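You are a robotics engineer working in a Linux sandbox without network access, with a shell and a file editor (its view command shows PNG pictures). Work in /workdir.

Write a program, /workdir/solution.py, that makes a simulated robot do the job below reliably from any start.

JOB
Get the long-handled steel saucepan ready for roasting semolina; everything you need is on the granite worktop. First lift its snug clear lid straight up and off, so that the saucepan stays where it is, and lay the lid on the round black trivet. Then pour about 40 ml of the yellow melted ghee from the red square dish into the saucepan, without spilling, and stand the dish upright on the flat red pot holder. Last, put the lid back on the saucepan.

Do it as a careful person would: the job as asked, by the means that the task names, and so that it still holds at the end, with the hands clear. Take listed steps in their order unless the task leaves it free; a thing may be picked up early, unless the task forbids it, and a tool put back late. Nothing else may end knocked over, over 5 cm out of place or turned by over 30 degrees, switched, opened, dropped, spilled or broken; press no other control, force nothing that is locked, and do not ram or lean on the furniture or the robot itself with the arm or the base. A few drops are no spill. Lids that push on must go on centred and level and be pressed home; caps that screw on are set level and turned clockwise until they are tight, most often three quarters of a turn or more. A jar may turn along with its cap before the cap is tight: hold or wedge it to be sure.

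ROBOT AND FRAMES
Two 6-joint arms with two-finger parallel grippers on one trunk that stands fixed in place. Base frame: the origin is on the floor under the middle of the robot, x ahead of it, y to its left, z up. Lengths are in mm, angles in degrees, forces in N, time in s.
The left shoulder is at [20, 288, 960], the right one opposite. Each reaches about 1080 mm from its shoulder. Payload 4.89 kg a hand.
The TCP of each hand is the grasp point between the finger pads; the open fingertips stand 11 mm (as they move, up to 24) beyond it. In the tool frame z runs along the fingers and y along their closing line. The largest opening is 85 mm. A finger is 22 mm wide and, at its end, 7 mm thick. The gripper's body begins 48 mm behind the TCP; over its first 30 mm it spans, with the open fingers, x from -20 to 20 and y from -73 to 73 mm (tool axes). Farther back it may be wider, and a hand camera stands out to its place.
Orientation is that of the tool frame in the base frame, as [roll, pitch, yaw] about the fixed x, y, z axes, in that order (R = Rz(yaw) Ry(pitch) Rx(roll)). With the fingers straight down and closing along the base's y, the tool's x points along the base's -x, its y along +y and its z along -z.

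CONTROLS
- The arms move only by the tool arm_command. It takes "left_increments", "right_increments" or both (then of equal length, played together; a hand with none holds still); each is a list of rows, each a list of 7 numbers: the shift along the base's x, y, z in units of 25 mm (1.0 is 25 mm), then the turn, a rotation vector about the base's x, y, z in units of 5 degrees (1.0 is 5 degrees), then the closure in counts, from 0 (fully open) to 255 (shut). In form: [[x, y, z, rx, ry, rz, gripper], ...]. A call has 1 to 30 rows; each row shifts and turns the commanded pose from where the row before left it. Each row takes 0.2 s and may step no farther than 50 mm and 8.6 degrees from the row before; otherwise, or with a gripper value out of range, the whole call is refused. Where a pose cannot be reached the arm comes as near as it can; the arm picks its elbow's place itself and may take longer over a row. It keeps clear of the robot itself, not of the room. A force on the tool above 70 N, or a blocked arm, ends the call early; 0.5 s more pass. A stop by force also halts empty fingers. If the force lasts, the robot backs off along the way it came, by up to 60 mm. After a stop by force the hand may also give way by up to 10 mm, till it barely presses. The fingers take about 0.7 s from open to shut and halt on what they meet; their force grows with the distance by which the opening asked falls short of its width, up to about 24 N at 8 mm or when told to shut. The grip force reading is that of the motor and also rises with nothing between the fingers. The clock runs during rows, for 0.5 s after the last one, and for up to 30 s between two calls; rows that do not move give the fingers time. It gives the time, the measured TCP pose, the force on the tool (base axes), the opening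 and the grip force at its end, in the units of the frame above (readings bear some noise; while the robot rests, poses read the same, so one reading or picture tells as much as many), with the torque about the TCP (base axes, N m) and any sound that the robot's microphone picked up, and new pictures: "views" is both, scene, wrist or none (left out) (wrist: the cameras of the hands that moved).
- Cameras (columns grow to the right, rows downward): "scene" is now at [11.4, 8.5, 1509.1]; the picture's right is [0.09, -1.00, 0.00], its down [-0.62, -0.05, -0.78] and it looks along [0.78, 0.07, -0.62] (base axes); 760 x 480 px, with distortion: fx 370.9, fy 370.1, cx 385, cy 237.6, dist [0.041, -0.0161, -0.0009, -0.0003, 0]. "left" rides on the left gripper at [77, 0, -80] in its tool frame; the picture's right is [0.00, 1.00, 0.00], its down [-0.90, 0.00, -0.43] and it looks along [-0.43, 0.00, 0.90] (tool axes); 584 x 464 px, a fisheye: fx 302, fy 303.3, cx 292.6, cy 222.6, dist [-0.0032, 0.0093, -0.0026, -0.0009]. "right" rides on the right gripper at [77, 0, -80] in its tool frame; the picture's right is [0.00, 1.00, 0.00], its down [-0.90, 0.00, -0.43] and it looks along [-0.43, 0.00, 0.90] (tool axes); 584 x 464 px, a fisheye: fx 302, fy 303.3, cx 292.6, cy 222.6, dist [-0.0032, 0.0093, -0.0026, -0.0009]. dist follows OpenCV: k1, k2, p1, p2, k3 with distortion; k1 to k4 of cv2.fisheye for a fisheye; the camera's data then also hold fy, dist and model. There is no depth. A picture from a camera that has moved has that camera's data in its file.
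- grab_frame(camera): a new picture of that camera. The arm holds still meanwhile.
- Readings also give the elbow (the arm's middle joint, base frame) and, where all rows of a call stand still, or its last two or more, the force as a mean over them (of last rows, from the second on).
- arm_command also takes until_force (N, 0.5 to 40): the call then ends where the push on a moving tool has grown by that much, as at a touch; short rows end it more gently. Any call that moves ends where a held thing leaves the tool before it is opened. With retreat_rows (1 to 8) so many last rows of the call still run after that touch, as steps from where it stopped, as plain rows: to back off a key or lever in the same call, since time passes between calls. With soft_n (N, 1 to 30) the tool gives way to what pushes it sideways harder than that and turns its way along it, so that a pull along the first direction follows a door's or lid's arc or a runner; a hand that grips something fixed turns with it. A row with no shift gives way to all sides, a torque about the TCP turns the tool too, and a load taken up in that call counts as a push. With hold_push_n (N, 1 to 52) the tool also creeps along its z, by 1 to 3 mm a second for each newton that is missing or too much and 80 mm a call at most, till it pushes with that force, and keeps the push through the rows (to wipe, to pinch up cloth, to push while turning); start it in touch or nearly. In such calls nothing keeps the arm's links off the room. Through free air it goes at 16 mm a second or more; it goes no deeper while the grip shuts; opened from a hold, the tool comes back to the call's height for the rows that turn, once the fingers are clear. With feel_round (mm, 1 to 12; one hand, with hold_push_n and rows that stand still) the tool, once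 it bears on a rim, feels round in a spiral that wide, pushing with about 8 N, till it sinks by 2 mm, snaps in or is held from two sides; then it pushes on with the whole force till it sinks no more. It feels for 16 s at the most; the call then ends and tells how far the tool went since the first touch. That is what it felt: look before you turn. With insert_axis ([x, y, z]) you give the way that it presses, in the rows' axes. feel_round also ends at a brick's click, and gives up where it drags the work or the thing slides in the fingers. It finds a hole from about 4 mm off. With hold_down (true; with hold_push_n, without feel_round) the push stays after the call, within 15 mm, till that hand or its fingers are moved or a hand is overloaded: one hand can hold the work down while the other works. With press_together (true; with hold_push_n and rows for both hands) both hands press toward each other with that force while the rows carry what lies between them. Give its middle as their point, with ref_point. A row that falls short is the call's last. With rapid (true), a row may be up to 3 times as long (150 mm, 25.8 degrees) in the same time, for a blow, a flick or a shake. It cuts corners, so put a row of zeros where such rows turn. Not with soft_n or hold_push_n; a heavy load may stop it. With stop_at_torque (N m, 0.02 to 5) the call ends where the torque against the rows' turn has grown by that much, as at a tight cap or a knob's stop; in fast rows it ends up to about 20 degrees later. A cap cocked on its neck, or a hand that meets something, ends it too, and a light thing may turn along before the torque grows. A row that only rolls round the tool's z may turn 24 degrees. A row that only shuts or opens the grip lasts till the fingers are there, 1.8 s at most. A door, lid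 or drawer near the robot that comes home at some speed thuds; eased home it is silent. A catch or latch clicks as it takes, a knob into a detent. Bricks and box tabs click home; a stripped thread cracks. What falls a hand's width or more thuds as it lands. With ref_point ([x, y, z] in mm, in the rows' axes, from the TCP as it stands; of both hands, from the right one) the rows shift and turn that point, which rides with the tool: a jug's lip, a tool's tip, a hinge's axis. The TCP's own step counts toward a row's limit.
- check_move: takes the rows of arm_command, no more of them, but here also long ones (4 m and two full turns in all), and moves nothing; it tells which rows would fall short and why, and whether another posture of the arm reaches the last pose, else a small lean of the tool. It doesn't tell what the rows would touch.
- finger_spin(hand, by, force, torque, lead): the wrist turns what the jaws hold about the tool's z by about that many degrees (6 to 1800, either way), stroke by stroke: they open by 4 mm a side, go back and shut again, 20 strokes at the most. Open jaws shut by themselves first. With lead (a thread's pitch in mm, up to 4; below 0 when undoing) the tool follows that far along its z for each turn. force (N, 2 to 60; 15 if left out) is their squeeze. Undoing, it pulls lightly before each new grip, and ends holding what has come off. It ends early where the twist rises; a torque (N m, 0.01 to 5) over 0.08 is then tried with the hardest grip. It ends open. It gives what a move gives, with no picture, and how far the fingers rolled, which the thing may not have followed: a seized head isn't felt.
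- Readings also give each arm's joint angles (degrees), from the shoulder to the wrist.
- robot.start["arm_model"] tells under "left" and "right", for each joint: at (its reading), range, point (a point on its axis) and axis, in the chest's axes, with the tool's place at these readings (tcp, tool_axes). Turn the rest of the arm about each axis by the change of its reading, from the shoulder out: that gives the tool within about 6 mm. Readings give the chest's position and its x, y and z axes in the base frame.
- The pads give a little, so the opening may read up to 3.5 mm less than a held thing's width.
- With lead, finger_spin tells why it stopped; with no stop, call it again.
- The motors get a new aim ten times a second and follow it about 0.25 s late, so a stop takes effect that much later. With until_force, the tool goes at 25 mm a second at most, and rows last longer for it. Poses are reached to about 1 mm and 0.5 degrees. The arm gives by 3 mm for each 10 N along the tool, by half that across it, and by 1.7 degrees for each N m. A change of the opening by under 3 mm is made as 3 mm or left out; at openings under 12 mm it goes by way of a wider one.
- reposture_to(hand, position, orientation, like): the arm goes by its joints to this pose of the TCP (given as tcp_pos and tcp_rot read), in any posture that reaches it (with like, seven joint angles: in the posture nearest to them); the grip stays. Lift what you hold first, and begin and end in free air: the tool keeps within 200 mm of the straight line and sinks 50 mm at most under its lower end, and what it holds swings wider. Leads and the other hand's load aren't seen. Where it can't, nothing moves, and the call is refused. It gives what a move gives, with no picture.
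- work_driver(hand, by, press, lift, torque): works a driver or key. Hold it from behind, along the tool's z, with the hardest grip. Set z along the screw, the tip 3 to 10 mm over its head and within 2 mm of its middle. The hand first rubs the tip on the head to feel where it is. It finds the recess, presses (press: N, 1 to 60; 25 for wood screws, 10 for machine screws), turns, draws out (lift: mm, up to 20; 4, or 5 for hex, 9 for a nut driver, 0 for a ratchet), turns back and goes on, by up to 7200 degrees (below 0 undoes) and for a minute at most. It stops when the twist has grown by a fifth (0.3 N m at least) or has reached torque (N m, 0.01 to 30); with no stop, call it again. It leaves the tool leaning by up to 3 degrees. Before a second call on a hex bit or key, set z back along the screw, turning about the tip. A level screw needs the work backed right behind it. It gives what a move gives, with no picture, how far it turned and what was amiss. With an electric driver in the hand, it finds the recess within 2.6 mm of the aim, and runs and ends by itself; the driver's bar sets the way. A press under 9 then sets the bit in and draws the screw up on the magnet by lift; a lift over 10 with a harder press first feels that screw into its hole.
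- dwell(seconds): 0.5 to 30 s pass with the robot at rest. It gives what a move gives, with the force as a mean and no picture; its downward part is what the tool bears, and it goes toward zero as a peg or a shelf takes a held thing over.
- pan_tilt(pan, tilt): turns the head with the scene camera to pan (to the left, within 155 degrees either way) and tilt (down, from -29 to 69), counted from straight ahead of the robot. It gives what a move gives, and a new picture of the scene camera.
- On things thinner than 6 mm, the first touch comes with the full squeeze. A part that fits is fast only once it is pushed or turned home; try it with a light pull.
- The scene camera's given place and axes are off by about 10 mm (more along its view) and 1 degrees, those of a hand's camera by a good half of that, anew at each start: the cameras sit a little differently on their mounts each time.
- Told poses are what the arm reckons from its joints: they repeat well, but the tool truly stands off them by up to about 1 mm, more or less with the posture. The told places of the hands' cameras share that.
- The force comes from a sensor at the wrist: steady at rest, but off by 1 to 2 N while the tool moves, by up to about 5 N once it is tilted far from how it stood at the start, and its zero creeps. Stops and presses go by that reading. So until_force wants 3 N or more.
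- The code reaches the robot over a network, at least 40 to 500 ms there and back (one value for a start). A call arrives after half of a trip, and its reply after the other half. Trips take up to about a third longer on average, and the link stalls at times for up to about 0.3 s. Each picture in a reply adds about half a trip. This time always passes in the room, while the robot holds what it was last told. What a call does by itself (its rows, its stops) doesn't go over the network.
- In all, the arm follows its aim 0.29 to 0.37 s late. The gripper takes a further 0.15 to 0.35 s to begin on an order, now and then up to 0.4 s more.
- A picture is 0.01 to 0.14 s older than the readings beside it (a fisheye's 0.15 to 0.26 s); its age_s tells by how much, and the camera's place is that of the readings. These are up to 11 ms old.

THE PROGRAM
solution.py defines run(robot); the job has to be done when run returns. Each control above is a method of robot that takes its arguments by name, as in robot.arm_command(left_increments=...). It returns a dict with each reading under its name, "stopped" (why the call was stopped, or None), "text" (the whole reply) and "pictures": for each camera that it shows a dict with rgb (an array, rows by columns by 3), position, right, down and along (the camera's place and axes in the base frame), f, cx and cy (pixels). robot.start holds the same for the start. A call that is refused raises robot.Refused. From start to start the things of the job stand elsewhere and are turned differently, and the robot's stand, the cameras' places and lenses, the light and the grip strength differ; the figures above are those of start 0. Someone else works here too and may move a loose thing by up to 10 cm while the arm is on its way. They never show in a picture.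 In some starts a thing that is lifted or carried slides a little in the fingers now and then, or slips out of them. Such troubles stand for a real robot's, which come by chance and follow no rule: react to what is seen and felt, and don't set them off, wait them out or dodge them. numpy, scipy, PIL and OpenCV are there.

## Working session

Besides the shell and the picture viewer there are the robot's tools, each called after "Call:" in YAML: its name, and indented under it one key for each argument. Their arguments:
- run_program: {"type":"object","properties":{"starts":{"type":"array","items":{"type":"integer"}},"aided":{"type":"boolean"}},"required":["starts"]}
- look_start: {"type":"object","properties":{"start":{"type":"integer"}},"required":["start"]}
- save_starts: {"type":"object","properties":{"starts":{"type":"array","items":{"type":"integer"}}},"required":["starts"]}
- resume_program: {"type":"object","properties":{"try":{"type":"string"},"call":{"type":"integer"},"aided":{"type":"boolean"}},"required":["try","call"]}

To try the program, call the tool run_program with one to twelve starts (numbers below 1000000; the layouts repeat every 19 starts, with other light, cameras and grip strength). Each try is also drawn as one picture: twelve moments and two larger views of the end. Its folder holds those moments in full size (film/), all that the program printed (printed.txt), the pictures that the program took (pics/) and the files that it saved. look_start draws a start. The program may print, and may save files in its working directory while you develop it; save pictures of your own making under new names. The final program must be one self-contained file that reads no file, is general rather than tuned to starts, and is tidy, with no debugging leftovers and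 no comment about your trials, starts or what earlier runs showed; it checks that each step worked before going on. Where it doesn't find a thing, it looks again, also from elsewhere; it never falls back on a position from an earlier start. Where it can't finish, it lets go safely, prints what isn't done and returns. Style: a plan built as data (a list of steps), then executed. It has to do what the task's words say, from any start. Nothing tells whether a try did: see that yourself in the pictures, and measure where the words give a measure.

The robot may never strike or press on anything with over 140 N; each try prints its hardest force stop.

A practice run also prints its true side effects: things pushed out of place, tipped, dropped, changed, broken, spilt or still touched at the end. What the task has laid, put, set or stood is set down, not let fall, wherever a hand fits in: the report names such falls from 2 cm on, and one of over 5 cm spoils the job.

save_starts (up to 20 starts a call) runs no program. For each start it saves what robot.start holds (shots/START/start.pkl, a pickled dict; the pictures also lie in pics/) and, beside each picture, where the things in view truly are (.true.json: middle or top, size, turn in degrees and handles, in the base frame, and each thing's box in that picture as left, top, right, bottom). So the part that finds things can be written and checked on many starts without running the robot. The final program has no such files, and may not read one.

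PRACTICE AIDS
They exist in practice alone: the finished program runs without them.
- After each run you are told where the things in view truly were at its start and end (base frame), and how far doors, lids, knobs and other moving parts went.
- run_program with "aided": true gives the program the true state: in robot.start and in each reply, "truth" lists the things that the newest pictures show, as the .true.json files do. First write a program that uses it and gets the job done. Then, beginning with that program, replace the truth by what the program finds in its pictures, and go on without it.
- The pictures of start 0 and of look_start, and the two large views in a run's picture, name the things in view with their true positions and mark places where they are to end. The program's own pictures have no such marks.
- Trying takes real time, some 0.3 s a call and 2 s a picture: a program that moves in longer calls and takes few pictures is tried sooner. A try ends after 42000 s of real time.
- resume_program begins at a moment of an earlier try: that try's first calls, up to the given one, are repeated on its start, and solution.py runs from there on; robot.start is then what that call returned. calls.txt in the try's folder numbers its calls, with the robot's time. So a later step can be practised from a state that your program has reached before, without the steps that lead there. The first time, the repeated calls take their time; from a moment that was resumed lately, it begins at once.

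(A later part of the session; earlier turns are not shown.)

```bash
cd /workdir; cat dev/p1.py
```

```text
"""Lid off the saucepan, 40 ml of ghee in, dish onto the pot holder, lid back on.

The left hand moves the lid by its knob. The right hand holds the dish by one wall and pours over
a corner; the amount is measured by the level of the ghee in the dish. Lengths are in mm, angles
in degrees, volumes in ml.
"""
from collections import namedtuple
from contextlib import suppress
from itertools import chain, combinations, product

import cv2
import numpy as np
from scipy.ndimage import gaussian_filter1d
from scipy.optimize import brentq, least_squares, minimize
from scipy.spatial.transform import Rotation

# ---------------------------------------------------------------- measures of the things

WORKTOP_Z = 900.0
TRIVET_TOP_Z = WORKTOP_Z + 18
HOLDER_TOP_Z = WORKTOP_Z + 12
HOLDER_HALF_WIDTH = 89.0
PAN_RIM_Z = WORKTOP_Z + 95
PAN_RADIUS = 88.5
PAN_RIM = [(PAN_RADIUS, 0, 1.0), (PAN_RADIUS - 14, 0, -0.7)]     # an edge, and none just inside it
HANDLE_END = 257.0                   # from the middle of the pan

# The lid's frame lies in the middle of its outer edge.
LID_BAND = [(90, 0, 1.0), (82, 3, 0.5), (86, 1.5, -1.0)]         # two edges, and none between them
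LID_SKIRT = 11.0
LID_SEATED_Z = WORKTOP_Z + 97
KNOB_TOP = 47.0
KNOB_WIDTH = 41.0
LID_WEIGHT = 3.2
LID_HEIGHTS = (LID_SEATED_Z, TRIVET_TOP_Z + LID_SKIRT, WORKTOP_Z + LID_SKIRT)

# The dish's frame lies in the middle of its rim; its walls are a rounded square that narrows downward.
DISH_HEIGHT = 51.7
DISH_DEPTH = 48.0
DISH_HALF_WIDTH = 50.2               # inside, at the rim
DISH_WALL = 3.6
DISH_SLOPE = 0.194
DISH_SQUARENESS = 4.85

# ---------------------------------------------------------------- how the job is done

ATTEMPTS = 4
WORK_CENTRE, WORK_REACH = np.array([700.0, 0.0, WORKTOP_Z]), (290, 700)
TRAVEL_Z = WORKTOP_Z + 182           # of a tool whose load clears the saucepan
PARKING_PLACE = np.array([480.0, 520.0, 1200.0])
OPEN, AJAR, SHUT = 0, 160, 255

# A stand is the distance, heading and lean from which a hand camera looks at a place.
CALIBRATION_PLACE = np.array([640.0, 330.0, WORKTOP_Z + 50])
CALIBRATION_STANDS = [(290, 65, -12), (330, 0, 0), (290, -65, -12), (270, 0, 22)]
SIDE_STAND = (520, -72, 35)

PORTION, PORTION_SLACK = 40.0, 4.5
CLINGING = 22.5                      # what the level shows over and above the pool behind the lip
LIP_HEADING, LIP_RADIUS = 135.0, 63.7
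LIP_OFFSET = 22.0                    # past the middle of the pan, so that the dish can dip into it
POURING_HEADINGS = (-8, 8, -24, 24, -40, 40, 60)
STEEPEST_TILT = 72.0
DRAIN_TIME = 2.5

UP = np.array([0.0, 0.0, 1.0])


class Fault(Exception):
    """A step did not go as it should."""


# ---------------------------------------------------------------- geometry

def turn(axes, angles):
    return Rotation.from_euler(axes, angles, degrees=True)


def heading_of(vector):
    return float(np.degrees(np.arctan2(vector[1], vector[0])))


def direction(heading):
    return turn("z", heading).apply([1.0, 0.0, 0.0])


def apart(a, b):
    """Level distance between two points."""
    return float(np.hypot(a[0] - b[0], a[1] - b[1]))


class Pose:
    """A frame: its origin p and its rotation r."""

    def __init__(self, p=(0, 0, 0), r=None):
        self.p = np.array(p, float)
        self.r = Rotation.identity() if r is None else r

    def __matmul__(self, other):
        return Pose(self.apply(other.p), self.r * other.r)

    def inv(self):
        return Pose(-self.r.inv().apply(self.p), self.r.inv())

    def apply(self, points):
        return np.asarray(points, float) @ self.r.as_matrix().T + self.p

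    def moved(self, shift):
        return Pose(self.p + shift, self.r)

    def changed(self, by):
        """After a shift along its own axes and a turn about them, six numbers in all."""
        return self @ Pose(by[:3], Rotation.from_rotvec(by[3:], degrees=True))

    def unturned(self):
        return Pose(self.p)

    def at_height(self, z):
        return Pose([self.p[0], self.p[1], z], self.r)

    def step_to(self, other):
        """Shift and rotation vector that lead to the other pose."""
        return other.p - self.p, (other.r * self.r.inv()).as_rotvec(degrees=True)

    @property
    def tilt(self):
        return float(np.degrees(np.arccos(np.clip(self.r.apply(UP)[2], -1, 1))))

    @property
    def yaw(self):
        return heading_of(self.r.apply([1.0, 0.0, 0.0]))


def square_norm(points, squareness=DISH_SQUARENESS):
    """Half the width of the rounded square (squareness 2: circle) through each point."""
    return (abs(points[..., 0]) ** squareness + abs(points[..., 1]) ** squareness) ** (1 / squareness)


def unit_ring(count, squareness=2.0):
    angles = np.linspace(0, 2 * np.pi, count, endpoint=False)
    points = np.stack([np.cos(angles), np.sin(angles), 0 * angles], -1)
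    return points / square_norm(points, squareness)[:, None]


def level_grid(centre, reach, step):
    """Points on a level rectangle around the centre; rows run along x, columns along y."""
    x, y = np.meshgrid(*(np.arange(-r, r + step / 2, step) for r in np.broadcast_to(reach, 2)), indexing="ij")
    return np.stack([x, y, 0 * x], -1) + centre


# The tool in the frames of the things that it holds, and parts of the hand in the tool's frame.
DOWN = turn("xyz", [180, 0, 180])
KNOB_GRIP = Pose([0, 0, KNOB_TOP + 1], DOWN)
WALL_GRIP = Pose([0, -DISH_HALF_WIDTH - DISH_WALL / 2, 0], turn("x", np.degrees(np.arctan(DISH_SLOPE))) * DOWN)
CAMERA_PLACE = np.array([77.0, 0.0, -80.0])
CAMERA_AIM = turn("y", -20).apply(UP)
HAND_CORNERS = [*product((-11, 11), (-14, 14), [24]), *product((-20, 20), (-60, 60), [-48]),
                *product((55, 100), (-25, 25), [-55])]


# ---------------------------------------------------------------- pictures

class View:
    """A picture with its camera. mount: the camera's shift and turn against its told place."""

    def __init__(self, picture, mount=(0, 0, 0, 0, 0, 0)):
        axes = np.column_stack([picture["right"], picture["down"], picture["along"]])
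        told = Pose(picture["position"], Rotation.from_matrix(axes))
        self.camera = told.changed(mount)
        self.focal = np.array([picture["f"], picture.get("fy", picture["f"])])
        self.centre = np.array([picture["cx"], picture["cy"]])
        self.dist = np.append(picture.get("dist", []), np.zeros(5))
        self.fisheye = picture.get("model") == "fisheye"
        self.rgb = np.asarray(picture["rgb"], np.float32)

    def _stretch(self, angle):
        k, a = self.dist, angle * angle
        return 1 + a * (k[0] + a * (k[1] + a * (k[2] + a * k[3])))

    def pixels(self, points):
        x, y, z = np.moveaxis(self.camera.inv().apply(points), -1, 0)
        off_axis = np.maximum(np.hypot(x, y), 1e-9)
        angle = np.arctan2(off_axis, z)
        if self.fisheye:
            scale = angle * self._stretch(angle) / off_axis
            x, y = x * scale, y * scale
        else:
            k, z = self.dist, np.maximum(z, 0.3 * off_axis)
            x, y = x / z, y / z
            r = x * x + y * y
            scale = 1 + r * (k[0] + r * (k[1] + r * k[4]))
            x, y = (x * scale + 2 * k[2] * x * y + k[3] * (r + 2 * x * x),
                    y * scale + 2 * k[3] * x * y + k[2] * (r + 2 * y * y))
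        return np.where((angle < 1.02)[..., None], np.stack([x, y], -1) * self.focal + self.centre, -9.0)

    def rays(self, pixels):
        """Directions in the base frame of a hand camera's pixels."""
        xy = (pixels - self.centre) / self.focal
        radius = angle = np.maximum(np.linalg.norm(xy, axis=-1, keepdims=True), 1e-9)
        for _ in range(4):
            angle = radius / self._stretch(angle)
        return self.camera.r.apply(np.hstack([xy * np.sin(angle) / radius, np.cos(angle)]))

    def sample(self, image, points):
        """The image's values at points of the room; NaN outside the picture."""
        pixels = self.pixels(points).astype(np.float32)
        table = pixels.reshape(pixels.shape[0], -1, 2)
        values = cv2.remap(image, table, None, cv2.INTER_LINEAR, borderValue=(np.nan,) * 4)
        return values.reshape(pixels.shape[:-1] + image.shape[2:])

    def tones(self, blur=0.5):
        """Logarithms of the colours, whose differences don't depend on the exposure."""
        return np.log(cv2.GaussianBlur(self.rgb, (0, 0), blur) + 20)

    def excess(self, channel, over, blur=0.7):
        """By how much one colour channel outweighs another, from -1 to 1."""
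        rgb = cv2.GaussianBlur(self.rgb, (0, 0), blur)
        return (rgb[..., channel] - rgb[..., over]) / (rgb[..., channel] + rgb[..., over] + 15)


def meet_plane(origin, rays, frame):
    """Where rays meet the xy plane of a frame, in that frame."""
    origin, rays = frame.inv().apply(origin), frame.r.inv().apply(rays)
    return origin - rays * (origin[2] / rays[:, 2:])


# ---------------------------------------------------------------- calibration of a hand camera

def match_patches(first, second, slack, half=14):
    """Pairs of places where patches of two top views of the worktop look alike."""
    pairs, border = [], half + slack
    for i, j in product(range(border, len(first) - border, 20), repeat=2):
        patch = first[i - half:i + half + 1, j - half:j + half + 1]
        if patch.std() < 0.015:
            continue
        around = second[i - border:i + border + 1, j - border:j + border + 1]
        match = cv2.matchTemplate(around, patch, cv2.TM_CCOEFF_NORMED)
        a, b = np.unravel_index(match.argmax(), match.shape)
        if match[a, b] < 0.8 or not (0 < a < 2 * slack and 0 < b < 2 * slack):
            continue
        before, after = match[[a - 1, a], [b, b - 1]], match[[a + 1, a], [b, b + 1]]
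        bend = before + after - 2 * match[a, b]
        if bend.max() < -0.02:
            pairs.append([[i, j], np.array([i + a, j + b]) - slack + (before - after) / (2 * bend)])
    return np.array(pairs, float).reshape(-1, 2, 2)


def calibrate_mount(pictures, centre):
    """The mount with which the granite's speckles coincide in pictures from several sides."""
    worktop = Pose([0, 0, WORKTOP_Z])
    grid = level_grid([centre[0], centre[1], WORKTOP_Z], 260, 1.0)
    mount = np.zeros(6)
    for slack in (24, 4):
        views = [View(picture, mount) for picture in pictures]
        tops = [view.sample(view.tones()[..., 1].copy(), grid) for view in views]
        tops = [np.nan_to_num(cv2.GaussianBlur(t, (0, 0), 1) - cv2.GaussianBlur(t, (0, 0), 6)) for t in tops]
        sightings = []
        for pair in combinations(range(len(views)), 2):
            places = match_patches(tops[pair[0]], tops[pair[1]], slack)
            points = np.pad(places, [(0, 0), (0, 0), (0, 1)]) + grid[0, 0]
            if len(points):
                sightings.append([(k, views[k].camera.r.inv().apply(views[k].rays(views[k].pixels(p))))
                                  for k, p in zip(pair, points.swapaxes(0, 1))])

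        def misfit(change):
            cameras = [view.camera.changed(change) for view in views]
            places = [[meet_plane(cameras[k].p, cameras[k].r.apply(rays), worktop) for k, rays in pair]
                      for pair in sightings]
            return np.concatenate([(a - b)[:, :2].ravel() for a, b in places]
                                  + [(mount + change) / [20, 20, 20, 2, 2, 2]])

        fit = least_squares(misfit, np.zeros(6), loss="soft_l1", f_scale=0.5)
        fit = least_squares(misfit, fit.x, loss="cauchy", f_scale=0.5)
        mount = mount + fit.x
    if np.sum(abs(fit.fun) < 0.7) < max(150, 0.6 * len(fit.fun)):
        raise Fault("the pictures of the worktop don't match")
    return mount


# ---------------------------------------------------------------- finding things

def best_pose(score, guess, reach, step):
    """The pose near the guess that scores highest, and its score.

    reach and step give the search grid along and about the guess's own axes; axes with no step stay
    as they are. score gets a function that puts points of the thing's frame into the room for each
    pose under test.
    """
    reach, step = (np.pad(np.array(values, float), (0, 6 - len(values))) for values in (reach, step))

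    def rate(changes):
        turns = Rotation.from_rotvec(changes[:, 3:], degrees=True).as_matrix().swapaxes(1, 2)
        return score(lambda points: guess.apply(points @ turns + changes[:, None, :3]))

    ticks = [np.arange(-r, r + s / 2, s) if r else [0.0] for r, s in zip(reach, step)]
    grid = np.stack(np.meshgrid(*ticks), -1).reshape(-1, 6)
    start = grid[np.concatenate([rate(grid[i:i + 1000]) for i in range(0, len(grid), 1000)]).argmax()]
    moves = np.diag(step)[step > 0]
    simplex = np.vstack([np.zeros(len(moves)), np.eye(len(moves))])
    polish = minimize(lambda by: -rate((start + by @ moves)[None])[0], simplex[0], method="Nelder-Mead",
                      options={"initial_simplex": simplex, "xatol": 0.03, "fatol": 0.001})
    return guess.changed(start + polish.x @ moves), -polish.fun


def capped_mean(values, low, high):
    """Mean over the last axis in which no single value counts much, and unseen ones count as 0."""
    return np.clip(np.nan_to_num(values), low, high).mean(-1)


def level_pose(point, z):
    return Pose([point[0], point[1], z])


def circle_score(view, circles, gap):
    """Scores how plainly the colour changes across circles, each given as radius, height and weight."""
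    tones, ring = view.tones(), unit_ring(144)
    colours = tones + 2 * (tones - tones.mean(-1, keepdims=True))

    def score(place):
        total = 0
        for radius, height, weight in circles:
            outer, inner = (view.sample(colours, place(ring * (radius + side) + height * UP)) for side in (gap, -gap))
            change = np.nan_to_num(np.linalg.norm((outer - inner).reshape(len(outer), -1, 3, 3).mean(2), axis=-1))
            total = total + weight * np.mean(change / (change + 0.3), -1)
        return total

    return score


def steel_score(view):
    """Scores how much cooler in colour and smoother than the granite around it a disc is."""
    tones, ring = view.tones(), unit_ring(36)
    grey = tones.mean(-1)
    cool = cv2.GaussianBlur(tones[..., 2] - tones[..., 0] + 0.25 * grey, (0, 0), 1.5)
    pattern = abs(grey - cv2.GaussianBlur(grey, (0, 0), 2))
    disc = ring * np.resize([20, 55, 40, 55], 36)[:, None]

    def score(place):
        cooler = view.sample(cool, place(disc)) - view.sample(cool, place(110 * ring))
        rougher = view.sample(pattern, place(disc)) - 0.07
        return 2 * capped_mean(cooler, -0.15, 0.15) - 4 * capped_mean(rougher, -0.1, 0.08)

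    return score


def find_trivet(view, centre, reach):
    """A black ring with bars on the bright worktop."""
    grey, ring, steel = view.tones(0.6).mean(-1), unit_ring(48), steel_score(view)

    def score(place):
        darker = view.sample(grey, place(98 * ring)) - view.sample(grey, place(86 * ring))
        return capped_mean(darker, -0.8, 0.8) - steel(place)

    pose, total = best_pose(score, level_pose(centre, TRIVET_TOP_Z - 2), reach, [6, 6])
    return pose.at_height(TRIVET_TOP_Z) if total > 0.5 else None


def spot_lid(view, centre, reach, z):
    """Rough place of a level lid at this height: a steel band around dark glass and a darker knob."""
    grey, ring, steel = view.tones(0.8).mean(-1), unit_ring(36), steel_score(view)
    knob = np.vstack([7 * unit_ring(4), 15 * unit_ring(8)]) + (KNOB_TOP - 3) * UP

    def score(place):
        around, band, glass = (view.sample(grey, place(radius * ring + height * UP))
                               for radius, height in ((102, 0), (86, 1), (72, 6)))
        knob_tone = np.median(np.nan_to_num(view.sample(grey, place(knob)), nan=9), -1, keepdims=True)
        return (capped_mean(band - glass, -0.6, 0.4) + capped_mean(around - glass, -0.6, 0.4)
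                + capped_mean(band - knob_tone, -0.3, 0.3) + (steel(place) if z == LID_SEATED_Z else 0))

    pose, total = best_pose(score, level_pose(centre, z), reach, [6, 6])
    return pose if total > 0.4 else None


def fit_lid(view, guess, reach, step):
    """Exact pose of the lid, by both edges of its smooth steel band, and how well it fits."""
    pose, _ = best_pose(circle_score(view, LID_BAND, 1.4), guess, reach, step)
    return best_pose(circle_score(view, LID_BAND, 0.7), pose, [], np.sign(step))


def find_pan(view, centre, reach):
    """Middle of the rim of the open saucepan, which may be partly hidden."""
    rough, _ = best_pose(circle_score(view, PAN_RIM, 3), level_pose(centre, PAN_RIM_Z), reach, [5, 5])
    pose, total = best_pose(circle_score(view, PAN_RIM, 1.5), rough, [5, 5], [1, 1])
    return pose if total > 0.2 else None


def find_handle(views, pan):
    """Heading of the saucepan's handle: a smooth, straight bar that leads away from it."""
    headings = np.arange(-180, 180, 1.0)
    lengths = np.linspace(115, HANDLE_END - 12, 60)
    sideways = np.array([-17.0, -6.0, 0.0, 6.0, 17.0])
    bar = np.stack(np.broadcast_arrays(lengths, sideways[:, None], 0.0), -1)
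    points = np.array([Pose(pan.p, turn("z", h)).at_height(PAN_RIM_Z).apply(bar) for h in headings])
    scores = 0
    for view in views:
        strips = view.sample(view.tones(), points).reshape(len(headings), 5, 6, 10, 3)
        colour, speckle = strips.mean(3), abs(np.diff(strips, axis=3)).mean((3, 4))
        for inner, outer in ((1, 0), (3, 4)):
            scores = scores + capped_mean(np.linalg.norm(colour[:, inner] - colour[:, outer], axis=-1), 0, 0.5)
            scores = scores + 8 * capped_mean(speckle[:, outer] - speckle[:, 2], -0.04, 0.04)
    return float(headings[np.argmax(scores)])


def spot_dish(view, centre, reach):
    """Rough pose of the standing dish: a thin red square with ghee in it."""
    red, yellow = view.excess(0, 1), view.excess(1, 2)
    floor, ring = level_grid(-40 * UP, 30, 15).reshape(-1, 3), unit_ring(48, DISH_SQUARENESS)

    def ghee(place):
        return capped_mean(view.sample(yellow, place(floor)) - 0.35, 0, 0.2) * 5

    def rim(place):
        inside = np.maximum(view.sample(red, place(43 * ring)), 0)
        return capped_mean(view.sample(red, place((DISH_HALF_WIDTH + DISH_WALL / 2) * ring)) - inside, -0.3, 0.3)

    rough, share = best_pose(ghee, level_pose(centre, WORKTOP_Z + DISH_HEIGHT + 4), reach, [12, 12])
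    pose, contrast = best_pose(rim, rough, [42, 42, 0, 0, 0, 42], [3, 3, 0, 0, 0, 6])
    return pose if share > 0.1 and contrast > 0.06 else None


def fit_dish(view, guess, reach, step):
    """Exact pose of the dish, by the edge between its white inside and its red rim."""
    red, ring = view.excess(0, 1, 0.4), unit_ring(180, DISH_SQUARENESS)

    def rim(place):
        outer, inner = (view.sample(red, place(ring * (DISH_HALF_WIDTH + side))) for side in (1.7, -1.7))
        return capped_mean(outer - inner, -0.1, 0.3)

    pose, _ = best_pose(rim, guess, reach, step)
    green, free = view.rgb[..., 1].copy(), np.eye(6)[np.flatnonzero(step)]
    for window in (3.0, 1.6):
        sizes = DISH_HALF_WIDTH + np.arange(-window, window + 0.1, 0.2)
        profile = view.sample(green, pose.apply(ring[:, None] * sizes[:, None]))
        fall = np.nan_to_num(-gaussian_filter1d(profile, 2, order=1, mode="nearest") / (profile[:, :1] + 30))
        peak = np.maximum(fall - 0.7 * fall.max(1, keepdims=True), 0)
        found = fall.max(1) > 0.015
        if found.sum() < 60:
            return None
        size = peak[found] @ sizes / peak[found].sum(1)
        rays = view.rays(view.pixels(pose.apply(ring[found] * size[:, None])))
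        fit = least_squares(lambda by: square_norm(meet_plane(view.camera.p, rays, pose.changed(by @ free)))
                            - DISH_HALF_WIDTH, np.zeros(len(free)), loss="cauchy", f_scale=0.3)
        pose = pose.changed(fit.x @ free)
    return pose if np.sum(abs(fit.fun) < 0.8) > 60 else None


def find_holder(view, centre, reach):
    """Middle of the pot holder: a wide red square, which may be partly hidden."""
    red, ring = view.excess(0, 1), unit_ring(48, 8.0)
    disc = np.vstack([25 * unit_ring(8), 65 * unit_ring(16)])

    def patch(place):
        return capped_mean(view.sample(red, place(disc)) - 0.25, -0.2, 0.2)

    def border(place):
        inner, outer = (view.sample(red, place((HOLDER_HALF_WIDTH + side) * ring)) for side in (-9, 9))
        return capped_mean(inner - outer, -0.3, 0.3)

    rough, _ = best_pose(lambda place: patch(place) + border(place), level_pose(centre, HOLDER_TOP_Z), reach, [12, 12])
    pose, contrast = best_pose(border, rough, [36, 36, 0, 0, 0, 42], [6, 6, 0, 0, 0, 6])
    return pose if contrast > 0.1 else None


# ---------------------------------------------------------------- the ghee

def ghee_volume(level, up=UP):
    """What the dish holds under a surface at this height over its frame; up is in that frame."""
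    points = level_grid(np.zeros(3), 50, 1.0)
    bottom = np.maximum(-DISH_DEPTH, (square_norm(points) - DISH_HALF_WIDTH) / DISH_SLOPE)
    top = np.minimum((level - points @ up) / up[2], 0)
    return float(np.maximum(top - bottom, 0).sum() / 1000)


def ghee_level(view, dish):
    """Height over the upright dish's frame at which its walls turn from yellow to white."""
    levels = np.arange(-DISH_DEPTH - 1, -12, 0.2)
    points = unit_ring(180, DISH_SQUARENESS) * (DISH_HALF_WIDTH + DISH_SLOPE * levels)[:, None, None]
    up = dish.r.inv().apply(UP)
    points[..., 2] = (levels[:, None] - points @ up) / up[2]
    eye = dish.inv().apply(view.camera.p)
    entry = points + (eye - points) * points[..., 2:] / (points[..., 2:] - eye[2])
    red, _, blue = np.moveaxis(np.nan_to_num(view.sample(view.rgb, dish.apply(points))), -1, 0)
    seen = (square_norm(entry) < DISH_HALF_WIDTH - 3) & (red > 0.5 * np.percentile(red, 80))
    whiteness, gap = blue / (red + 1), 8
    counted = seen[gap:] & seen[:-gap]
    rise = ((whiteness[gap:] - whiteness[:-gap]) * counted).sum(1) / np.maximum(counted.sum(1), 40)
    peak = rise.argmax()
    if rise[peak] < 0.08:
        return None
    weights = np.maximum(rise - 0.6 * rise[peak], 0) * (abs(np.arange(len(rise)) - peak) < 12)
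    return float(np.average((levels[gap:] + levels[:-gap]) / 2, weights=weights))
```

```bash
cd /workdir; cat dev/p2.py
```

```text
def lip_turn(tilt):
    """The turn that tips the dish over its pouring corner."""
    return Rotation.from_rotvec(tilt * np.cross(UP, direction(LIP_HEADING)), degrees=True)


def kept_at(tilt):
    """What stays in the dish at this tilt: the pool behind the lip, and what clings."""
    up = lip_turn(tilt).inv().apply(UP)
    return ghee_volume((DISH_HALF_WIDTH * unit_ring(72, DISH_SQUARENESS) @ up).min() + 1, up) + CLINGING


def tilt_to_keep(volume):
    if volume <= kept_at(STEEPEST_TILT):
        return STEEPEST_TILT
    return brentq(lambda tilt: kept_at(tilt) - volume, 0, STEEPEST_TILT, xtol=0.05)


def pouring_pose(pan, heading, tilt):
    """The dish with its lip over the pan, as low as it and the hand can be without touching the pan."""
    ring = unit_ring(72, DISH_SQUARENESS)
    walls = [ring * (DISH_HALF_WIDTH + DISH_WALL + DISH_SLOPE * z) + z * UP for z in np.linspace(-DISH_HEIGHT, 0, 6)]
    hull = np.vstack(walls + [WALL_GRIP.apply(HAND_CORNERS)])
    lip = LIP_RADIUS * direction(LIP_HEADING)
    rotation = turn("z", heading) * lip_turn(tilt)
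    pose = Pose(LIP_OFFSET * direction(heading + LIP_HEADING) - rotation.apply(lip), rotation)
    x, y, z = pose.apply(hull).T
    lowest_allowed = PAN_RIM_Z + 14 - 2.5 * np.maximum(PAN_RADIUS - 16 - np.hypot(x, y), 0)
    return pose.moved([pan.p[0], pan.p[1], max((lowest_allowed - z).max(), PAN_RIM_Z - 30)])


# ---------------------------------------------------------------- the hands

class Hand:
    """One arm with its camera. held: the pose in the tool's frame of what it holds, or None."""

    def __init__(self, robot, side):
        self.robot, self.side = robot, side
        self.readings = robot.start
        self.grip = OPEN
        self.mount = np.zeros(6)
        self.held = None

    def read(self, name):
        return self.readings[f"{self.side}_{name}"]

    @property
    def pose(self):
        return Pose(self.read("tcp_pos"), turn("xyz", self.read("tcp_rot")))

    @property
    def load(self):
        """Pose of the held thing."""
        return self.pose @ self.held

    def holding_at(self, pose):
        """The tool's pose that puts the held thing there."""
        return pose @ self.held.inv()

    def _rows(self, poses):
        steps = (before.step_to(after) for before, after in zip([self.pose] + poses, poses))
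        return [[*map(float, shift / 25), *map(float, rotation / 5), self.grip] for shift, rotation in steps]

    def _command(self, poses, **options):
        self.readings = self.robot.arm_command(**{f"{self.side}_increments": self._rows(poses)}, **options)
        stop = self.readings["stopped"]
        if stop and "left the tool" in stop:
            self.held = None
        return stop

    def can_follow(self, poses):
        reply = self.robot.check_move(**{f"{self.side}_increments": self._rows(poses)})
        return "every row is in reach" in reply["text"]

    def follow(self, poses, views="none"):
        """Goes through the poses, one a row."""
        for first in range(0, len(poses), 30):
            part = poses[first:first + 30]
            stop = self._command(part, views=views if first + 30 >= len(poses) else "none")
            shift, rotation = self.pose.step_to(part[-1])
            if stop or np.linalg.norm(shift) > 5 or np.linalg.norm(rotation) > 2.5:
                raise Fault(f"the {self.side} hand stopped short: {stop or 'out of reach'}")

    def path(self, *targets, pace=45):
        """Straight lines to the targets, easing in and out; pace is the longest step of a row."""
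        poses = [self.pose]
        for target in targets:
            start = poses[-1]
            shift, rotation = start.step_to(target)
            rows = max(np.linalg.norm(shift) / pace, np.linalg.norm(rotation) / 7.5, 0.01)
            speeds = np.ones(int(np.ceil(rows)))
            if rows > 1.5:
                speeds = np.concatenate([[0.3, 0.7], speeds[2:], [0.7, 0.3]])
            poses += [Pose(start.p + share * shift, Rotation.from_rotvec(share * rotation, degrees=True) * start.r)
                      for share in np.cumsum(speeds) / speeds.sum()]
        return poses[1:]

    def route(self, target):
        """The way to the target, over the top of the things unless it is close by."""
        start = self.pose
        if apart(start.p, target.p) < 35 and np.linalg.norm(start.step_to(target)[1]) < 15:
            return self.path(target)
        return self.path(*(end.at_height(TRAVEL_Z) for end in (start, target) if end.p[2] < TRAVEL_Z - 5), target)

    def move(self, *targets, pace=45):
        self.follow(self.path(*targets, pace=pace))

    def travel(self, target):
        self.follow(self.route(target))

    def feel(self, target, force, pace=4):
        """Goes slowly toward the target till the push has grown by the force; tells whether it did."""
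        start = self.pose
        shift = target.p - start.p
        count = min(int(np.linalg.norm(shift) / pace) + 1, 30)
        stop = self._command([Pose(start.p + shift * (k + 1) / count, target.r) for k in range(count)], until_force=force)
        if stop and "as much as was asked" not in stop:
            raise Fault(f"the {self.side} hand stopped short: {stop}")
        return bool(stop)

    def set_grip(self, grip):
        self.grip = grip
        self._command([self.pose])

    def rest(self, seconds=0.5):
        self.readings = self.robot.dwell(seconds=seconds)

    def picture(self, way=()):
        """Goes the way, if any, comes to rest and takes a picture."""
        self.follow([*way] + 2 * [way[-1] if way else self.pose], views="wrist")
        pictures = self.readings.get("pictures") or {}
        return pictures.get(self.side) or self.robot.grab_frame(camera=self.side)["pictures"][self.side]

    def look(self, way=()):
        return View(self.picture(way), self.mount)

    def weigh(self):
        """The downward force on the tool."""
        self.rest()
        return -self.read("mean force")[2]

    def let_go(self, opening):
        """Opens and draws back along the fingers."""
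        self.held = None
        self.set_grip(opening)
        self.move(self.pose @ Pose([0, 0, -55]), pace=25)

    def park(self):
        side = 1 if self.side == "left" else -1
        self.travel(Pose(PARKING_PLACE * [1, side, 1], DOWN))


def viewpoint(target, distance, heading, lean):
    """Tool pose from which the hand's camera sees the target at this distance, clear of the fingers."""
    rotation = turn("z", heading) * turn("y", -lean) * DOWN
    return Pose(target - rotation.apply(CAMERA_PLACE + distance * CAMERA_AIM), rotation)


# ---------------------------------------------------------------- the job

def find_lid(view, centre, reach):
    """Exact pose of the lid, level on the pan, the trivet or the worktop, or else as it leans."""
    best, best_fit = None, 0.42
    for z in sorted(LID_HEIGHTS, key=lambda height: abs(height - centre[2])):
        rough = spot_lid(view, centre, reach, z)
        if rough is None:
            continue
        level, level_fit = fit_lid(view, rough, [15, 15], [1.5, 1.5])
        if level_fit > 0.5 and fit_lid(view, level, [], [1, 1, 1, 1, 1])[1] < level_fit + 0.07:
            return level
        leaning, _ = best_pose(circle_score(view, LID_BAND, 2), rough, [12, 12, 16, 9, 9], [4, 4, 4, 3, 3])
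        leaning, fit = fit_lid(view, leaning, [], [2, 2, 2, 2, 2])
        if fit > best_fit:
            best, best_fit = leaning, fit
    return best


def spot_any_lid(view, centre, reach):
    return next(filter(None, (spot_lid(view, centre, reach, z) for z in LID_HEIGHTS)), None)


def find_dish(view, centre, reach):
    """Exact pose of the standing dish."""
    rough = spot_dish(view, centre, reach)
    return rough and fit_dish(view, rough, [3, 3, 12, 0, 0, 3], [1.5, 1.5, 2, 1, 1, 1.5])


Thing = namedtuple("Thing", "name side spot find")
LID = Thing("lid", "left", spot_any_lid, find_lid)
PAN = Thing("saucepan", "left", find_pan, find_pan)
TRIVET = Thing("trivet", "left", find_trivet, find_trivet)
DISH = Thing("dish", "right", spot_dish, find_dish)
HOLDER = Thing("pot holder", "right", find_holder, find_holder)


class Job:
    """What is known of the things, and the actions and checks that the plan is made of."""

    def __init__(self, robot):
        self.robot = robot
        self.hands = {side: Hand(robot, side) for side in ("left", "right")}
        self.left, self.right = self.hands.values()
        self.places = {}
        self.handle_heading = None
        self.ghee_at_first = None
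        self.ghee_now = None
        self.last_tilt = None

    # -------- looking

    def sightings(self, thing):
        """Rough places at which a thing shows, to the head and then to the hand from above the worktop."""
        for pan in (0, 25, -25):
            view = View(self.robot.pan_tilt(pan=pan, tilt=42)["pictures"]["scene"])
            yield thing.spot(view, WORK_CENTRE, WORK_REACH)
        hand = self.hands[thing.side]
        for y in (450, 150) if hand is self.left else (-450, -200):
            above = Pose([WORK_CENTRE[0] - 100, y, TRAVEL_Z + 100], hand.pose.r if hand.held else DOWN)
            yield thing.spot(hand.look(hand.route(above)), WORK_CENTRE, WORK_REACH)

    def locate(self, thing, *lookouts):
        """Finds a thing from each lookout in turn, and starts over where it isn't as expected.

        A lookout gives the tool's pose for a pose of the thing. Returns the last view.
        """
        hand = self.hands[thing.side]
        for place in chain([self.places[thing]], self.sightings(thing)):
            stage = 0
            for _ in range(len(lookouts) + 4):
                if place is None:
                    break
                view = hand.look(hand.route(lookouts[stage](place)))
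                expected, place = place, thing.find(view, place.p, [140, 140])
                stage = stage + 1 if place and np.linalg.norm(place.p - expected.p) < 30 else 0
                if stage == len(lookouts):
                    self.places[thing] = place
                    return view
        raise Fault(f"the {thing.name} is not to be seen")

    def survey(self):
        for hand in self.hands.values():
            hand.park()
        for thing in (LID, TRIVET, DISH, HOLDER):
            self.places[thing] = next(filter(None, self.sightings(thing)), None)
            if self.places[thing] is None:
                raise Fault(f"the {thing.name} is not to be seen")

    def calibrate(self):
        for hand, side in ((self.left, 1), (self.right, -1)):
            centre = CALIBRATION_PLACE * [1, side, 1]
            pictures = [hand.picture(hand.route(viewpoint(centre, *stand))) for stand in CALIBRATION_STANDS]
            hand.park()
            hand.mount = calibrate_mount(pictures, centre)

    # -------- the lid

    def over_knob(self, height):
        return lambda lid: Pose(lid.apply((KNOB_GRIP.p[2] - 8) * UP) + (8 + height) * UP, DOWN)

    def over_lid_seat(self, height):
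        """Lookout that holds the lid level at this height over a thing, which shows through the glass."""
        return lambda thing: self.left.holding_at(thing.moved([-10, 0, height]))

    def take_lid(self):
        hand = self.left
        if hand.held:
            return
        if hand.grip != OPEN:
            hand.let_go(OPEN)
        self.locate(LID, self.over_knob(110), self.over_knob(25))
        lid = self.places[LID]
        grip = self.over_knob(0)(lid)
        hand.move(grip.moved(20 * UP))
        if hand.feel(grip, 8) and hand.pose.p[2] > grip.p[2] + 3:
            raise Fault("the fingers came down on the lid")
        bare = hand.weigh()
        hand.set_grip(SHUT)
        if abs(hand.read("width") - KNOB_WIDTH) > 4:
            raise Fault("the fingers missed the knob")
        hand.held = hand.pose.inv() @ lid
        hand.move(grip.moved(16 * UP), pace=2.5)
        if hand.weigh() - bare > LID_WEIGHT + 3:
            hand.move(grip, pace=2.5)
            hand.let_go(OPEN)
            raise Fault("something came up with the lid")
        self.check_lid_in_hand(hand.path(grip.at_height(TRAVEL_Z)))

    def check_lid_in_hand(self, way):
        """Goes the way and sees how the lid sits in the fingers."""
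        hand = self.left
        lid, fit = fit_lid(hand.look(way), hand.load, [12, 0, 12, 0, 10], [1.5, 0.5, 1.5, 0.5, 2])
        if fit < 0.42 or hand.read("width") < KNOB_WIDTH / 3:
            hand.held = None
            raise Fault("the lid is not in the hand")
        hand.held = hand.pose.inv() @ Pose(lid.p, lid.r * turn("z", -lid.yaw))

    def lay_lid(self, seat, force):
        """Lowers the lid, centred and level, till it bears on its seat."""
        hand = self.left
        self.check_lid_in_hand(hand.path(hand.holding_at(seat.moved((LID_SKIRT + 8) * UP))))
        hand.move(hand.holding_at(seat.moved((LID_SKIRT + 4) * UP)))
        for push in (force, force + 3):
            if not hand.feel(hand.holding_at(seat.moved(-8 * UP)), push):
                raise Fault("there is nothing under the lid")
            if hand.load.p[2] < seat.p[2] + 2:
                self.places[LID] = seat
                return
        hand.move(hand.pose.moved(15 * UP))
        raise Fault("the lid caught on something")

    def lid_to_trivet(self):
        if PAN not in self.places:
            view = self.locate(LID, self.over_knob(110))
            self.places[PAN] = self.places[LID]
            self.handle_heading = find_handle([view], self.places[PAN])
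        self.take_lid()
        self.locate(TRIVET, self.over_lid_seat(130), self.over_lid_seat(70))
        self.lay_lid(self.places[TRIVET].moved(LID_SKIRT * UP), 4)
        self.left.let_go(OPEN)

    def lid_lies_on(self, thing, z, slack):
        self.locate(LID, self.over_knob(70))
        lid = self.places[LID]
        return apart(lid.p, self.places[thing].p) < slack and abs(lid.p[2] - z) < 2.5 and lid.tilt < 2

    def lid_is_on_trivet(self):
        return self.lid_lies_on(TRIVET, TRIVET_TOP_Z + LID_SKIRT, 20)

    def lid_to_pan(self):
        self.take_lid()
        self.locate(PAN, self.over_lid_seat(120), self.over_lid_seat(75))
        self.lay_lid(self.places[PAN].at_height(LID_SEATED_Z), 12)
        self.left.let_go(OPEN)

    def lid_is_on_pan(self):
        return self.lid_lies_on(PAN, LID_SEATED_Z, 6)

    # -------- the dish

    def from_handle(self, point):
        """Level vector to the point from the nearest point of the saucepan's handle."""
        along, offset = direction(self.handle_heading), (point - self.places[PAN].p) * [1, 1, 0]
        return offset - np.clip(offset @ along, 0, HANDLE_END) * along

    def wall_to_take(self, dish):
        """The dish's frame, turned so that the wall in the grip leaves the hand room beside the saucepan."""
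        def cost(pose):
            parts = (pose @ WALL_GRIP).apply([[0, 0, 0], CAMERA_PLACE])
            room = min(min(np.linalg.norm(self.from_handle(part)), apart(part, self.places[PAN].p) - PAN_RADIUS)
                       for part in parts)
            return 0.2 * abs(pose.yaw - (self.right.pose @ WALL_GRIP.inv()).yaw) - min(room, 70)

        turned = (Pose(dish.p, turn("z", dish.yaw + quarter)) for quarter in (0, 90, 180, 270))
        return min((pose for pose in turned if abs(pose.yaw) < 75), key=cost)

    def over_wall(self, distance):
        return lambda dish: self.wall_to_take(dish) @ WALL_GRIP @ Pose([0, 0, -distance])

    def take_dish(self):
        hand = self.right
        if hand.held:
            return
        if hand.grip == SHUT:
            hand.let_go(AJAR)
        hand.grip = AJAR
        self.locate(DISH, self.over_wall(135), self.over_wall(45))
        dish = self.places[DISH] = self.wall_to_take(self.places[DISH])
        grip = dish @ WALL_GRIP
        hand.move(grip @ Pose([0, 0, -32]))
        if hand.feel(grip, 6) and hand.pose.p[2] > grip.p[2] + 3:
            raise Fault("the fingers came down on the dish")
        hand.set_grip(SHUT)
        if hand.read("width") > DISH_WALL + 6:
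            raise Fault("the fingers missed the wall of the dish")
        hand.held = hand.pose.inv() @ dish
        self.check_dish_in_hand(hand.path(grip.moved(10 * UP), pace=3))
        away = self.from_handle(dish.p)
        clear = hand.pose.moved(away * max(95 / np.linalg.norm(away) - 1, 0))
        hand.move(clear, clear.at_height(TRAVEL_Z), pace=25)

    def check_dish_in_hand(self, way=()):
        """Goes the way and sees how the dish sits in the fingers."""
        hand = self.right
        view = hand.look(way)
        dish = fit_dish(view, hand.load, [9, 0, 9, 0, 10], [1.5, 1, 1.5, 1, 2, 1])
        if dish is None or np.linalg.norm(dish.p - hand.load.p) > 20:
            hand.held = None
            raise Fault("the dish is not in the hand")
        hand.held = hand.pose.inv() @ dish
        return view

    def measure_ghee(self):
        """Reads the ghee's level in the upright dish in the hand."""
        hand = self.right
        view = self.check_dish_in_hand()
        if hand.load.tilt > 2:
            view = self.check_dish_in_hand(hand.path(hand.holding_at(Pose(hand.load.p, turn("z", hand.load.yaw)))))
        level = ghee_level(view, hand.load)
        if level is None and self.last_tilt is None:
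            raise Fault("the level of the ghee is not to be seen")
        self.ghee_now = 0.0 if level is None else ghee_volume(level)

    def bring_dish_over_pan(self):
        """Returns a heading of the dish at which the arm can tip it all the way."""
        hand = self.right
        for _ in range(3):
            pan = self.places[PAN]
            self.left.travel(viewpoint(pan.p, *SIDE_STAND))
            paths = ([hand.holding_at(pouring_pose(pan, heading, tilt)) for tilt in np.linspace(0, STEEPEST_TILT, 9)]
                     for heading in POURING_HEADINGS)
            heading = next((heading for heading, path in zip(POURING_HEADINGS, paths) if hand.can_follow(path)), None)
            if heading is None:
                raise Fault("the saucepan is out of reach for pouring")
            hand.travel(hand.holding_at(pouring_pose(pan, heading, 0).moved(10 * UP)))
            self.locate(PAN, lambda place: viewpoint(place.p, *SIDE_STAND))
            if apart(self.places[PAN].p, pan.p) < 8:
                return heading
        raise Fault("the saucepan doesn't stay in one place")

    def tip_dish(self, heading, steepest):
        """Tips the dish, slowly once the ghee runs, minding its seat in the fingers, and rights it again."""
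        hand, pan = self.right, self.places[PAN]

        def swing(to, pace):
            count = int(abs(to - hand.load.tilt) / pace) + 2
            return [hand.holding_at(pouring_pose(pan, heading, tilt))
                    for tilt in np.linspace(hand.load.tilt, to, count)[1:]]

        onset = min(tilt_to_keep(self.ghee_now), steepest)
        self.last_tilt = steepest
        try:
            self.check_dish_in_hand(swing(onset - 8, 4))
            self.check_dish_in_hand(swing(steepest - 4, 1.2))
            hand.follow(swing(steepest, 1.2))
            hand.rest(DRAIN_TIME)
        finally:
            if hand.held:
                hand.follow(swing(0, 5))

    def pour(self):
        self.take_dish()
        heading = self.bring_dish_over_pan()
        self.measure_ghee()
        if self.ghee_at_first is None:
            self.ghee_at_first = self.ghee_now
        if not self.ghee_is_poured():
            keep = self.ghee_at_first - PORTION
            if self.last_tilt is not None:
                keep -= np.clip(self.ghee_now - kept_at(self.last_tilt), -5, 10)
            self.tip_dish(heading, tilt_to_keep(keep))
            self.measure_ghee()

    def ghee_is_poured(self):
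        return self.ghee_at_first - self.ghee_now > PORTION - PORTION_SLACK

    def beside_holder(self, height):
        """Lookout that holds the dish over the pot holder's left edge, so that the rest of it shows."""
        return lambda holder: self.right.holding_at(Pose(holder.p + [25, 0.45 * height, height]))

    def stand_dish(self, place):
        """Lowers the upright dish till it stands with its rim at the place."""
        hand = self.right
        self.check_dish_in_hand(hand.route(hand.holding_at(place.moved(16 * UP))))
        hand.move(hand.holding_at(place.moved(10 * UP)))
        for push in (4, 7):
            if not hand.feel(hand.holding_at(place.moved(-18 * UP)), push):
                raise Fault("there is nothing under the dish")
            if hand.load.p[2] < place.p[2] + 4:
                self.places[DISH] = hand.load
                return hand.let_go(AJAR)
        raise Fault("the dish caught on something")

    def dish_to_holder(self):
        self.take_dish()
        self.locate(HOLDER, self.beside_holder(175))
        self.stand_dish(self.places[HOLDER].moved(DISH_HEIGHT * UP).unturned())

    def dish_is_on_holder(self):
        view = self.locate(DISH, self.over_wall(135))
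        dish = self.places[DISH]
        self.places[HOLDER] = find_holder(view, dish.p, [140, 140]) or self.places[HOLDER]
        return (apart(dish.p, self.places[HOLDER].p) < 40 and dish.tilt < 3
                and abs(dish.p[2] - HOLDER_TOP_Z - DISH_HEIGHT) < 5)

    # -------- the end

    def clear_hands(self):
        for hand in self.hands.values():
            hand.park()

    def give_up(self):
        """Sets down what is held where it last stood, and withdraws."""
        def return_lid():
            lid = self.places[LID]
            self.left.travel(self.over_knob(25)(lid))
            self.left.feel(self.over_knob(-80)(lid), 5)
            self.left.let_go(OPEN)

        def return_dish():
            self.stand_dish(self.places[DISH])

        for hand, set_down in ((self.right, return_dish), (self.left, return_lid)):
            with suppress(Fault, self.robot.Refused):
                if hand.held:
                    set_down()
                hand.park()


Step = namedtuple("Step", "goal action check")
PLAN = [
    Step("find the things on the worktop", Job.survey, None),
    Step("calibrate the hand cameras", Job.calibrate, None),
    Step("lay the lid on the trivet", Job.lid_to_trivet, Job.lid_is_on_trivet),
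    Step("pour 40 ml of ghee into the saucepan", Job.pour, Job.ghee_is_poured),
    Step("stand the dish on the pot holder", Job.dish_to_holder, Job.dish_is_on_holder),
    Step("put the lid back on the saucepan", Job.lid_to_pan, Job.lid_is_on_pan),
    Step("take the hands clear", Job.clear_hands, None),
]


def carry_out(job, step):
    """Tries a step till its check holds; each action begins from whatever state it finds."""
    for _ in range(ATTEMPTS):
        try:
            step.action(job)
            if step.check is None or step.check(job):
                return True
            print(f"{step.goal}: not yet as it should be")
        except (Fault, job.robot.Refused) as fault:
            print(f"{step.goal}: {fault}")
    return False


def run(robot):
    job = Job(robot)
    for number, step in enumerate(PLAN):
        if not carry_out(job, step):
            job.give_up()
            print("Not done: " + "; ".join(open_step.goal for open_step in PLAN[number:]))
            return
    print(f"Done, with {job.ghee_at_first - job.ghee_now:.0f} ml of ghee poured.")
```

```bash
cd /workdir; cat dev/shim.py dev/dry.py dev/x1.py; cat dev/data.py dev/pm.py
```

```text
# ======== DEV SHIM
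import pickle as _pk, time as _time, traceback as _tb
np.set_printoptions(precision=1, suppress=True, linewidth=170)
class _Spy:
    def __init__(s, r): s.r=r; s.start=r.start; s.Refused=r.Refused; s.n=0; s.last=r.start; s.truth={}; s.note(r.start)
    def note(s, rep):
        for t in rep.get('truth') or []:
            old=s.truth.get(t['name'])
            s.truth[t['name']]=t
    def __getattr__(s, name):
        def call(**kw):
            rep=getattr(s.r,name)(**kw); s.note(rep)
            if 'left_tcp_pos' in rep: s.last=rep
            l=s.last
            if name=='arm_command':
                h='left' if 'left_increments' in kw else 'right'
                snd=[x for x in rep['text'].split('\n') if 'sound' in x.lower() or 'heard' in x.lower()]
                print('   ',l['time_s'],h[0],len(kw[h+'_increments']),l[h+'_tcp_pos'],l[h+'_tcp_rot'],'F',l[h+'_wrist_force'],'w',l[h+'_width'],kw.get('until_force',''),(l['stopped'] or '')[:75],*snd)
            if name=='check_move' and 'every row' not in rep['text']: print('    check',rep['text'][:300])
            for cam,p in (rep.get('pictures') or {}).items():
                p=dict(p); p['state']={k:v for k,v in l.items() if k not in('pictures','truth','text')}; p['truth']=rep.get('truth'); p['cam']=cam
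                p['mount']=_J[0].hands[cam].mount if cam!='scene' else np.zeros(6)
                p['held']=cam!='scene' and _J[0].hands[cam].held and (_J[0].hands[cam].held.p,_J[0].hands[cam].held.r.as_quat())
                _pk.dump(p,open(f'f{s.n:03d}_{cam}_.pkl','wb')); s.n+=1
            return rep
        return call
_J=[]; _S=[]
_bp=best_pose
def best_pose(*a):
    r=_bp(*a); _S.append(round(float(r[1]),2)); return r
_TN={'lid':'saucepan lid','trivet':'trivet','dish':'red square dish','pot holder':'pot holder','saucepan':'saucepan'}
def _true(name):
    t=_J[0].robot.truth.get(_TN[name])
    if not t: return None
    c=np.array(t['centre'],float)
    if name=='saucepan': c=c-83*direction(t['yaw'])
    return c
def _wrapfind(th):
    def f(view,c,r):
        t0=_time.process_time(); _S.clear(); p=th.find(view,c,r); t=_true(th.name)
        print(' find',th.name,'pic',_J[0].robot.n-1,p and (p.p,round(p.yaw,1),round(p.tilt,1)),'err',(p.p-t)[:2] if p and t is not None else None,_S[:8],'cpu',round(_time.process_time()-t0,2))
        return p
    return th._replace(find=f)
LID,PAN,TRIVET,DISH,HOLDER=map(_wrapfind,(LID,PAN,TRIVET,DISH,HOLDER))
def _after(name,fn):
    old=getattr(Job,name)
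    def new(self,*a):
        r=old(self,*a); fn(self); return r
    setattr(Job,name,new)
def _held(h,G):
    d=G@h.held; print(' held',h.side,'pic',_J[0].robot.n-1,d.p,d.r.as_rotvec(degrees=True),'tilt',round(h.load.tilt,1))
_after('check_lid_in_hand',lambda j:_held(j.left,KNOB_GRIP))
_after('check_dish_in_hand',lambda j:_held(j.right,WALL_GRIP))
_after('measure_ghee',lambda j:print(' GHEE',round(j.ghee_now,1),'first',j.ghee_at_first,'tilt',j.last_tilt))
_co=carry_out
def carry_out(job,step):
    print('STEP',step.goal,job.robot.last['time_s']); r=_co(job,step)
    if step.goal.startswith('calib'): print(' mounts',job.left.mount.round(2).tolist(),job.right.mount.round(2).tolist())
    if step.goal.startswith('lay'): print(' handle',job.handle_heading,(job.robot.truth.get('saucepan') or {}).get('yaw'))
    return r
_init=Job.__init__
def _newinit(self,r): _init(self,r); _J.append(self)
Job.__init__=_newinit
_run=run
def run(robot):
    _J.clear()
    try: _run(_Spy(robot))
    except Exception: print(_tb.format_exc())
def _notip(self,heading,steepest):
    print(' DRY tip',heading,round(steepest,1)); self.last_tilt=steepest; self.ghee_at_first+=40
Job.tip_dish=_notip
def _exp(self):
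    h=self.left
    self.locate(LID,self.over_knob(110)); 
    for off in [(0,0),(2,0),(0,3),(-4,0),(0,-6),(9,0)]:
        print('OFFSET',off)
        self.take_lid()
        pan=self.places[PAN]=Pose(np.append(_true('saucepan')[:2]+[-.5,-.4],995))
        self.locate(PAN, self.over_lid_seat(150), self.over_lid_seat(120), self.over_lid_seat(90))
        seat=pan.at_height(997).moved([*off,0])
        self.check_lid_in_hand(h.path(h.holding_at(seat.moved(19*UP))))
        h.feel(h.holding_at(seat.moved(-8*UP)),5); h.rest(); print('  touch',h.load.p,h.read('mean force'),h.read('torque'))
        h.feel(h.holding_at(seat.moved(-8*UP)),12); h.rest(); print('  touch2',h.load.p,h.read('mean force'),h.read('torque'))
        h._command([h.pose]*8,hold_push_n=18); print('  push',h.load.p,h.read('wrist_force'),h.read('torque'),h.readings['text'][:400])
        h.let_go(OPEN)
        v=self.locate(LID,self.over_knob(50)); f=fit_lid(v,self.places[LID],[],[1]*5)[0]
        print('  RESULT',f.p,f.r.as_rotvec(degrees=True),{k:(t['centre'],t['tilt'],t.get('foot_top_z')) for k,t in self.robot.truth.items() if 'saucepan' in k})
PLAN=PLAN[:2]+[Step('exp',_exp,None)]
ATTEMPTS=1
import pickle,glob,json,numpy as np
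np.set_printoptions(suppress=True,linewidth=170,precision=1)
def load(run,i):
    r=glob.glob(f'/workdir/runs/{run:03d}_*')[0]
    p=pickle.load(open(glob.glob(f'{r}/f{i:03d}_*.pkl')[0],'rb'))
    return list(p['pictures'].values())[0] if 'pictures' in p else p
def shot(s):
    d=pickle.load(open(f'/workdir/shots/{s}/start.pkl','rb')); th={}
    for c in ['left','right','scene']:
        for t in json.load(open(f'/workdir/shots/{s}/pics/000_{c}.true.json'))['things']: th[t['name']]=t
    return d,th
import sys,glob,pickle
sys.path.insert(0,'/workdir/dev')
from data import load
from PIL import Image, ImageDraw
# pm.py run out cols scale idx...
ims=[Image.fromarray(load(int(sys.argv[1]),int(i))['rgb']) for i in sys.argv[5:]]
cols=int(sys.argv[3]);scale=float(sys.argv[4])
w=min(i.size[0] for i in ims);h=min(i.size[1] for i in ims)
M=Image.new('RGB',(w*cols,h*((len(ims)+cols-1)//cols)))
for k,i in enumerate(ims):
    if i.size[0]!=w: i=i.resize((w,int(i.size[1]*w/i.size[0])))
    ImageDraw.Draw(i).text((40,4),sys.argv[5+k],fill=(0,255,0)); M.paste(i,(w*(k%cols),h*(k//cols)))
if scale!=1: M=M.resize((int(M.size[0]*scale),int(M.size[1]*scale)),Image.LANCZOS)
M.save(sys.argv[2])
```

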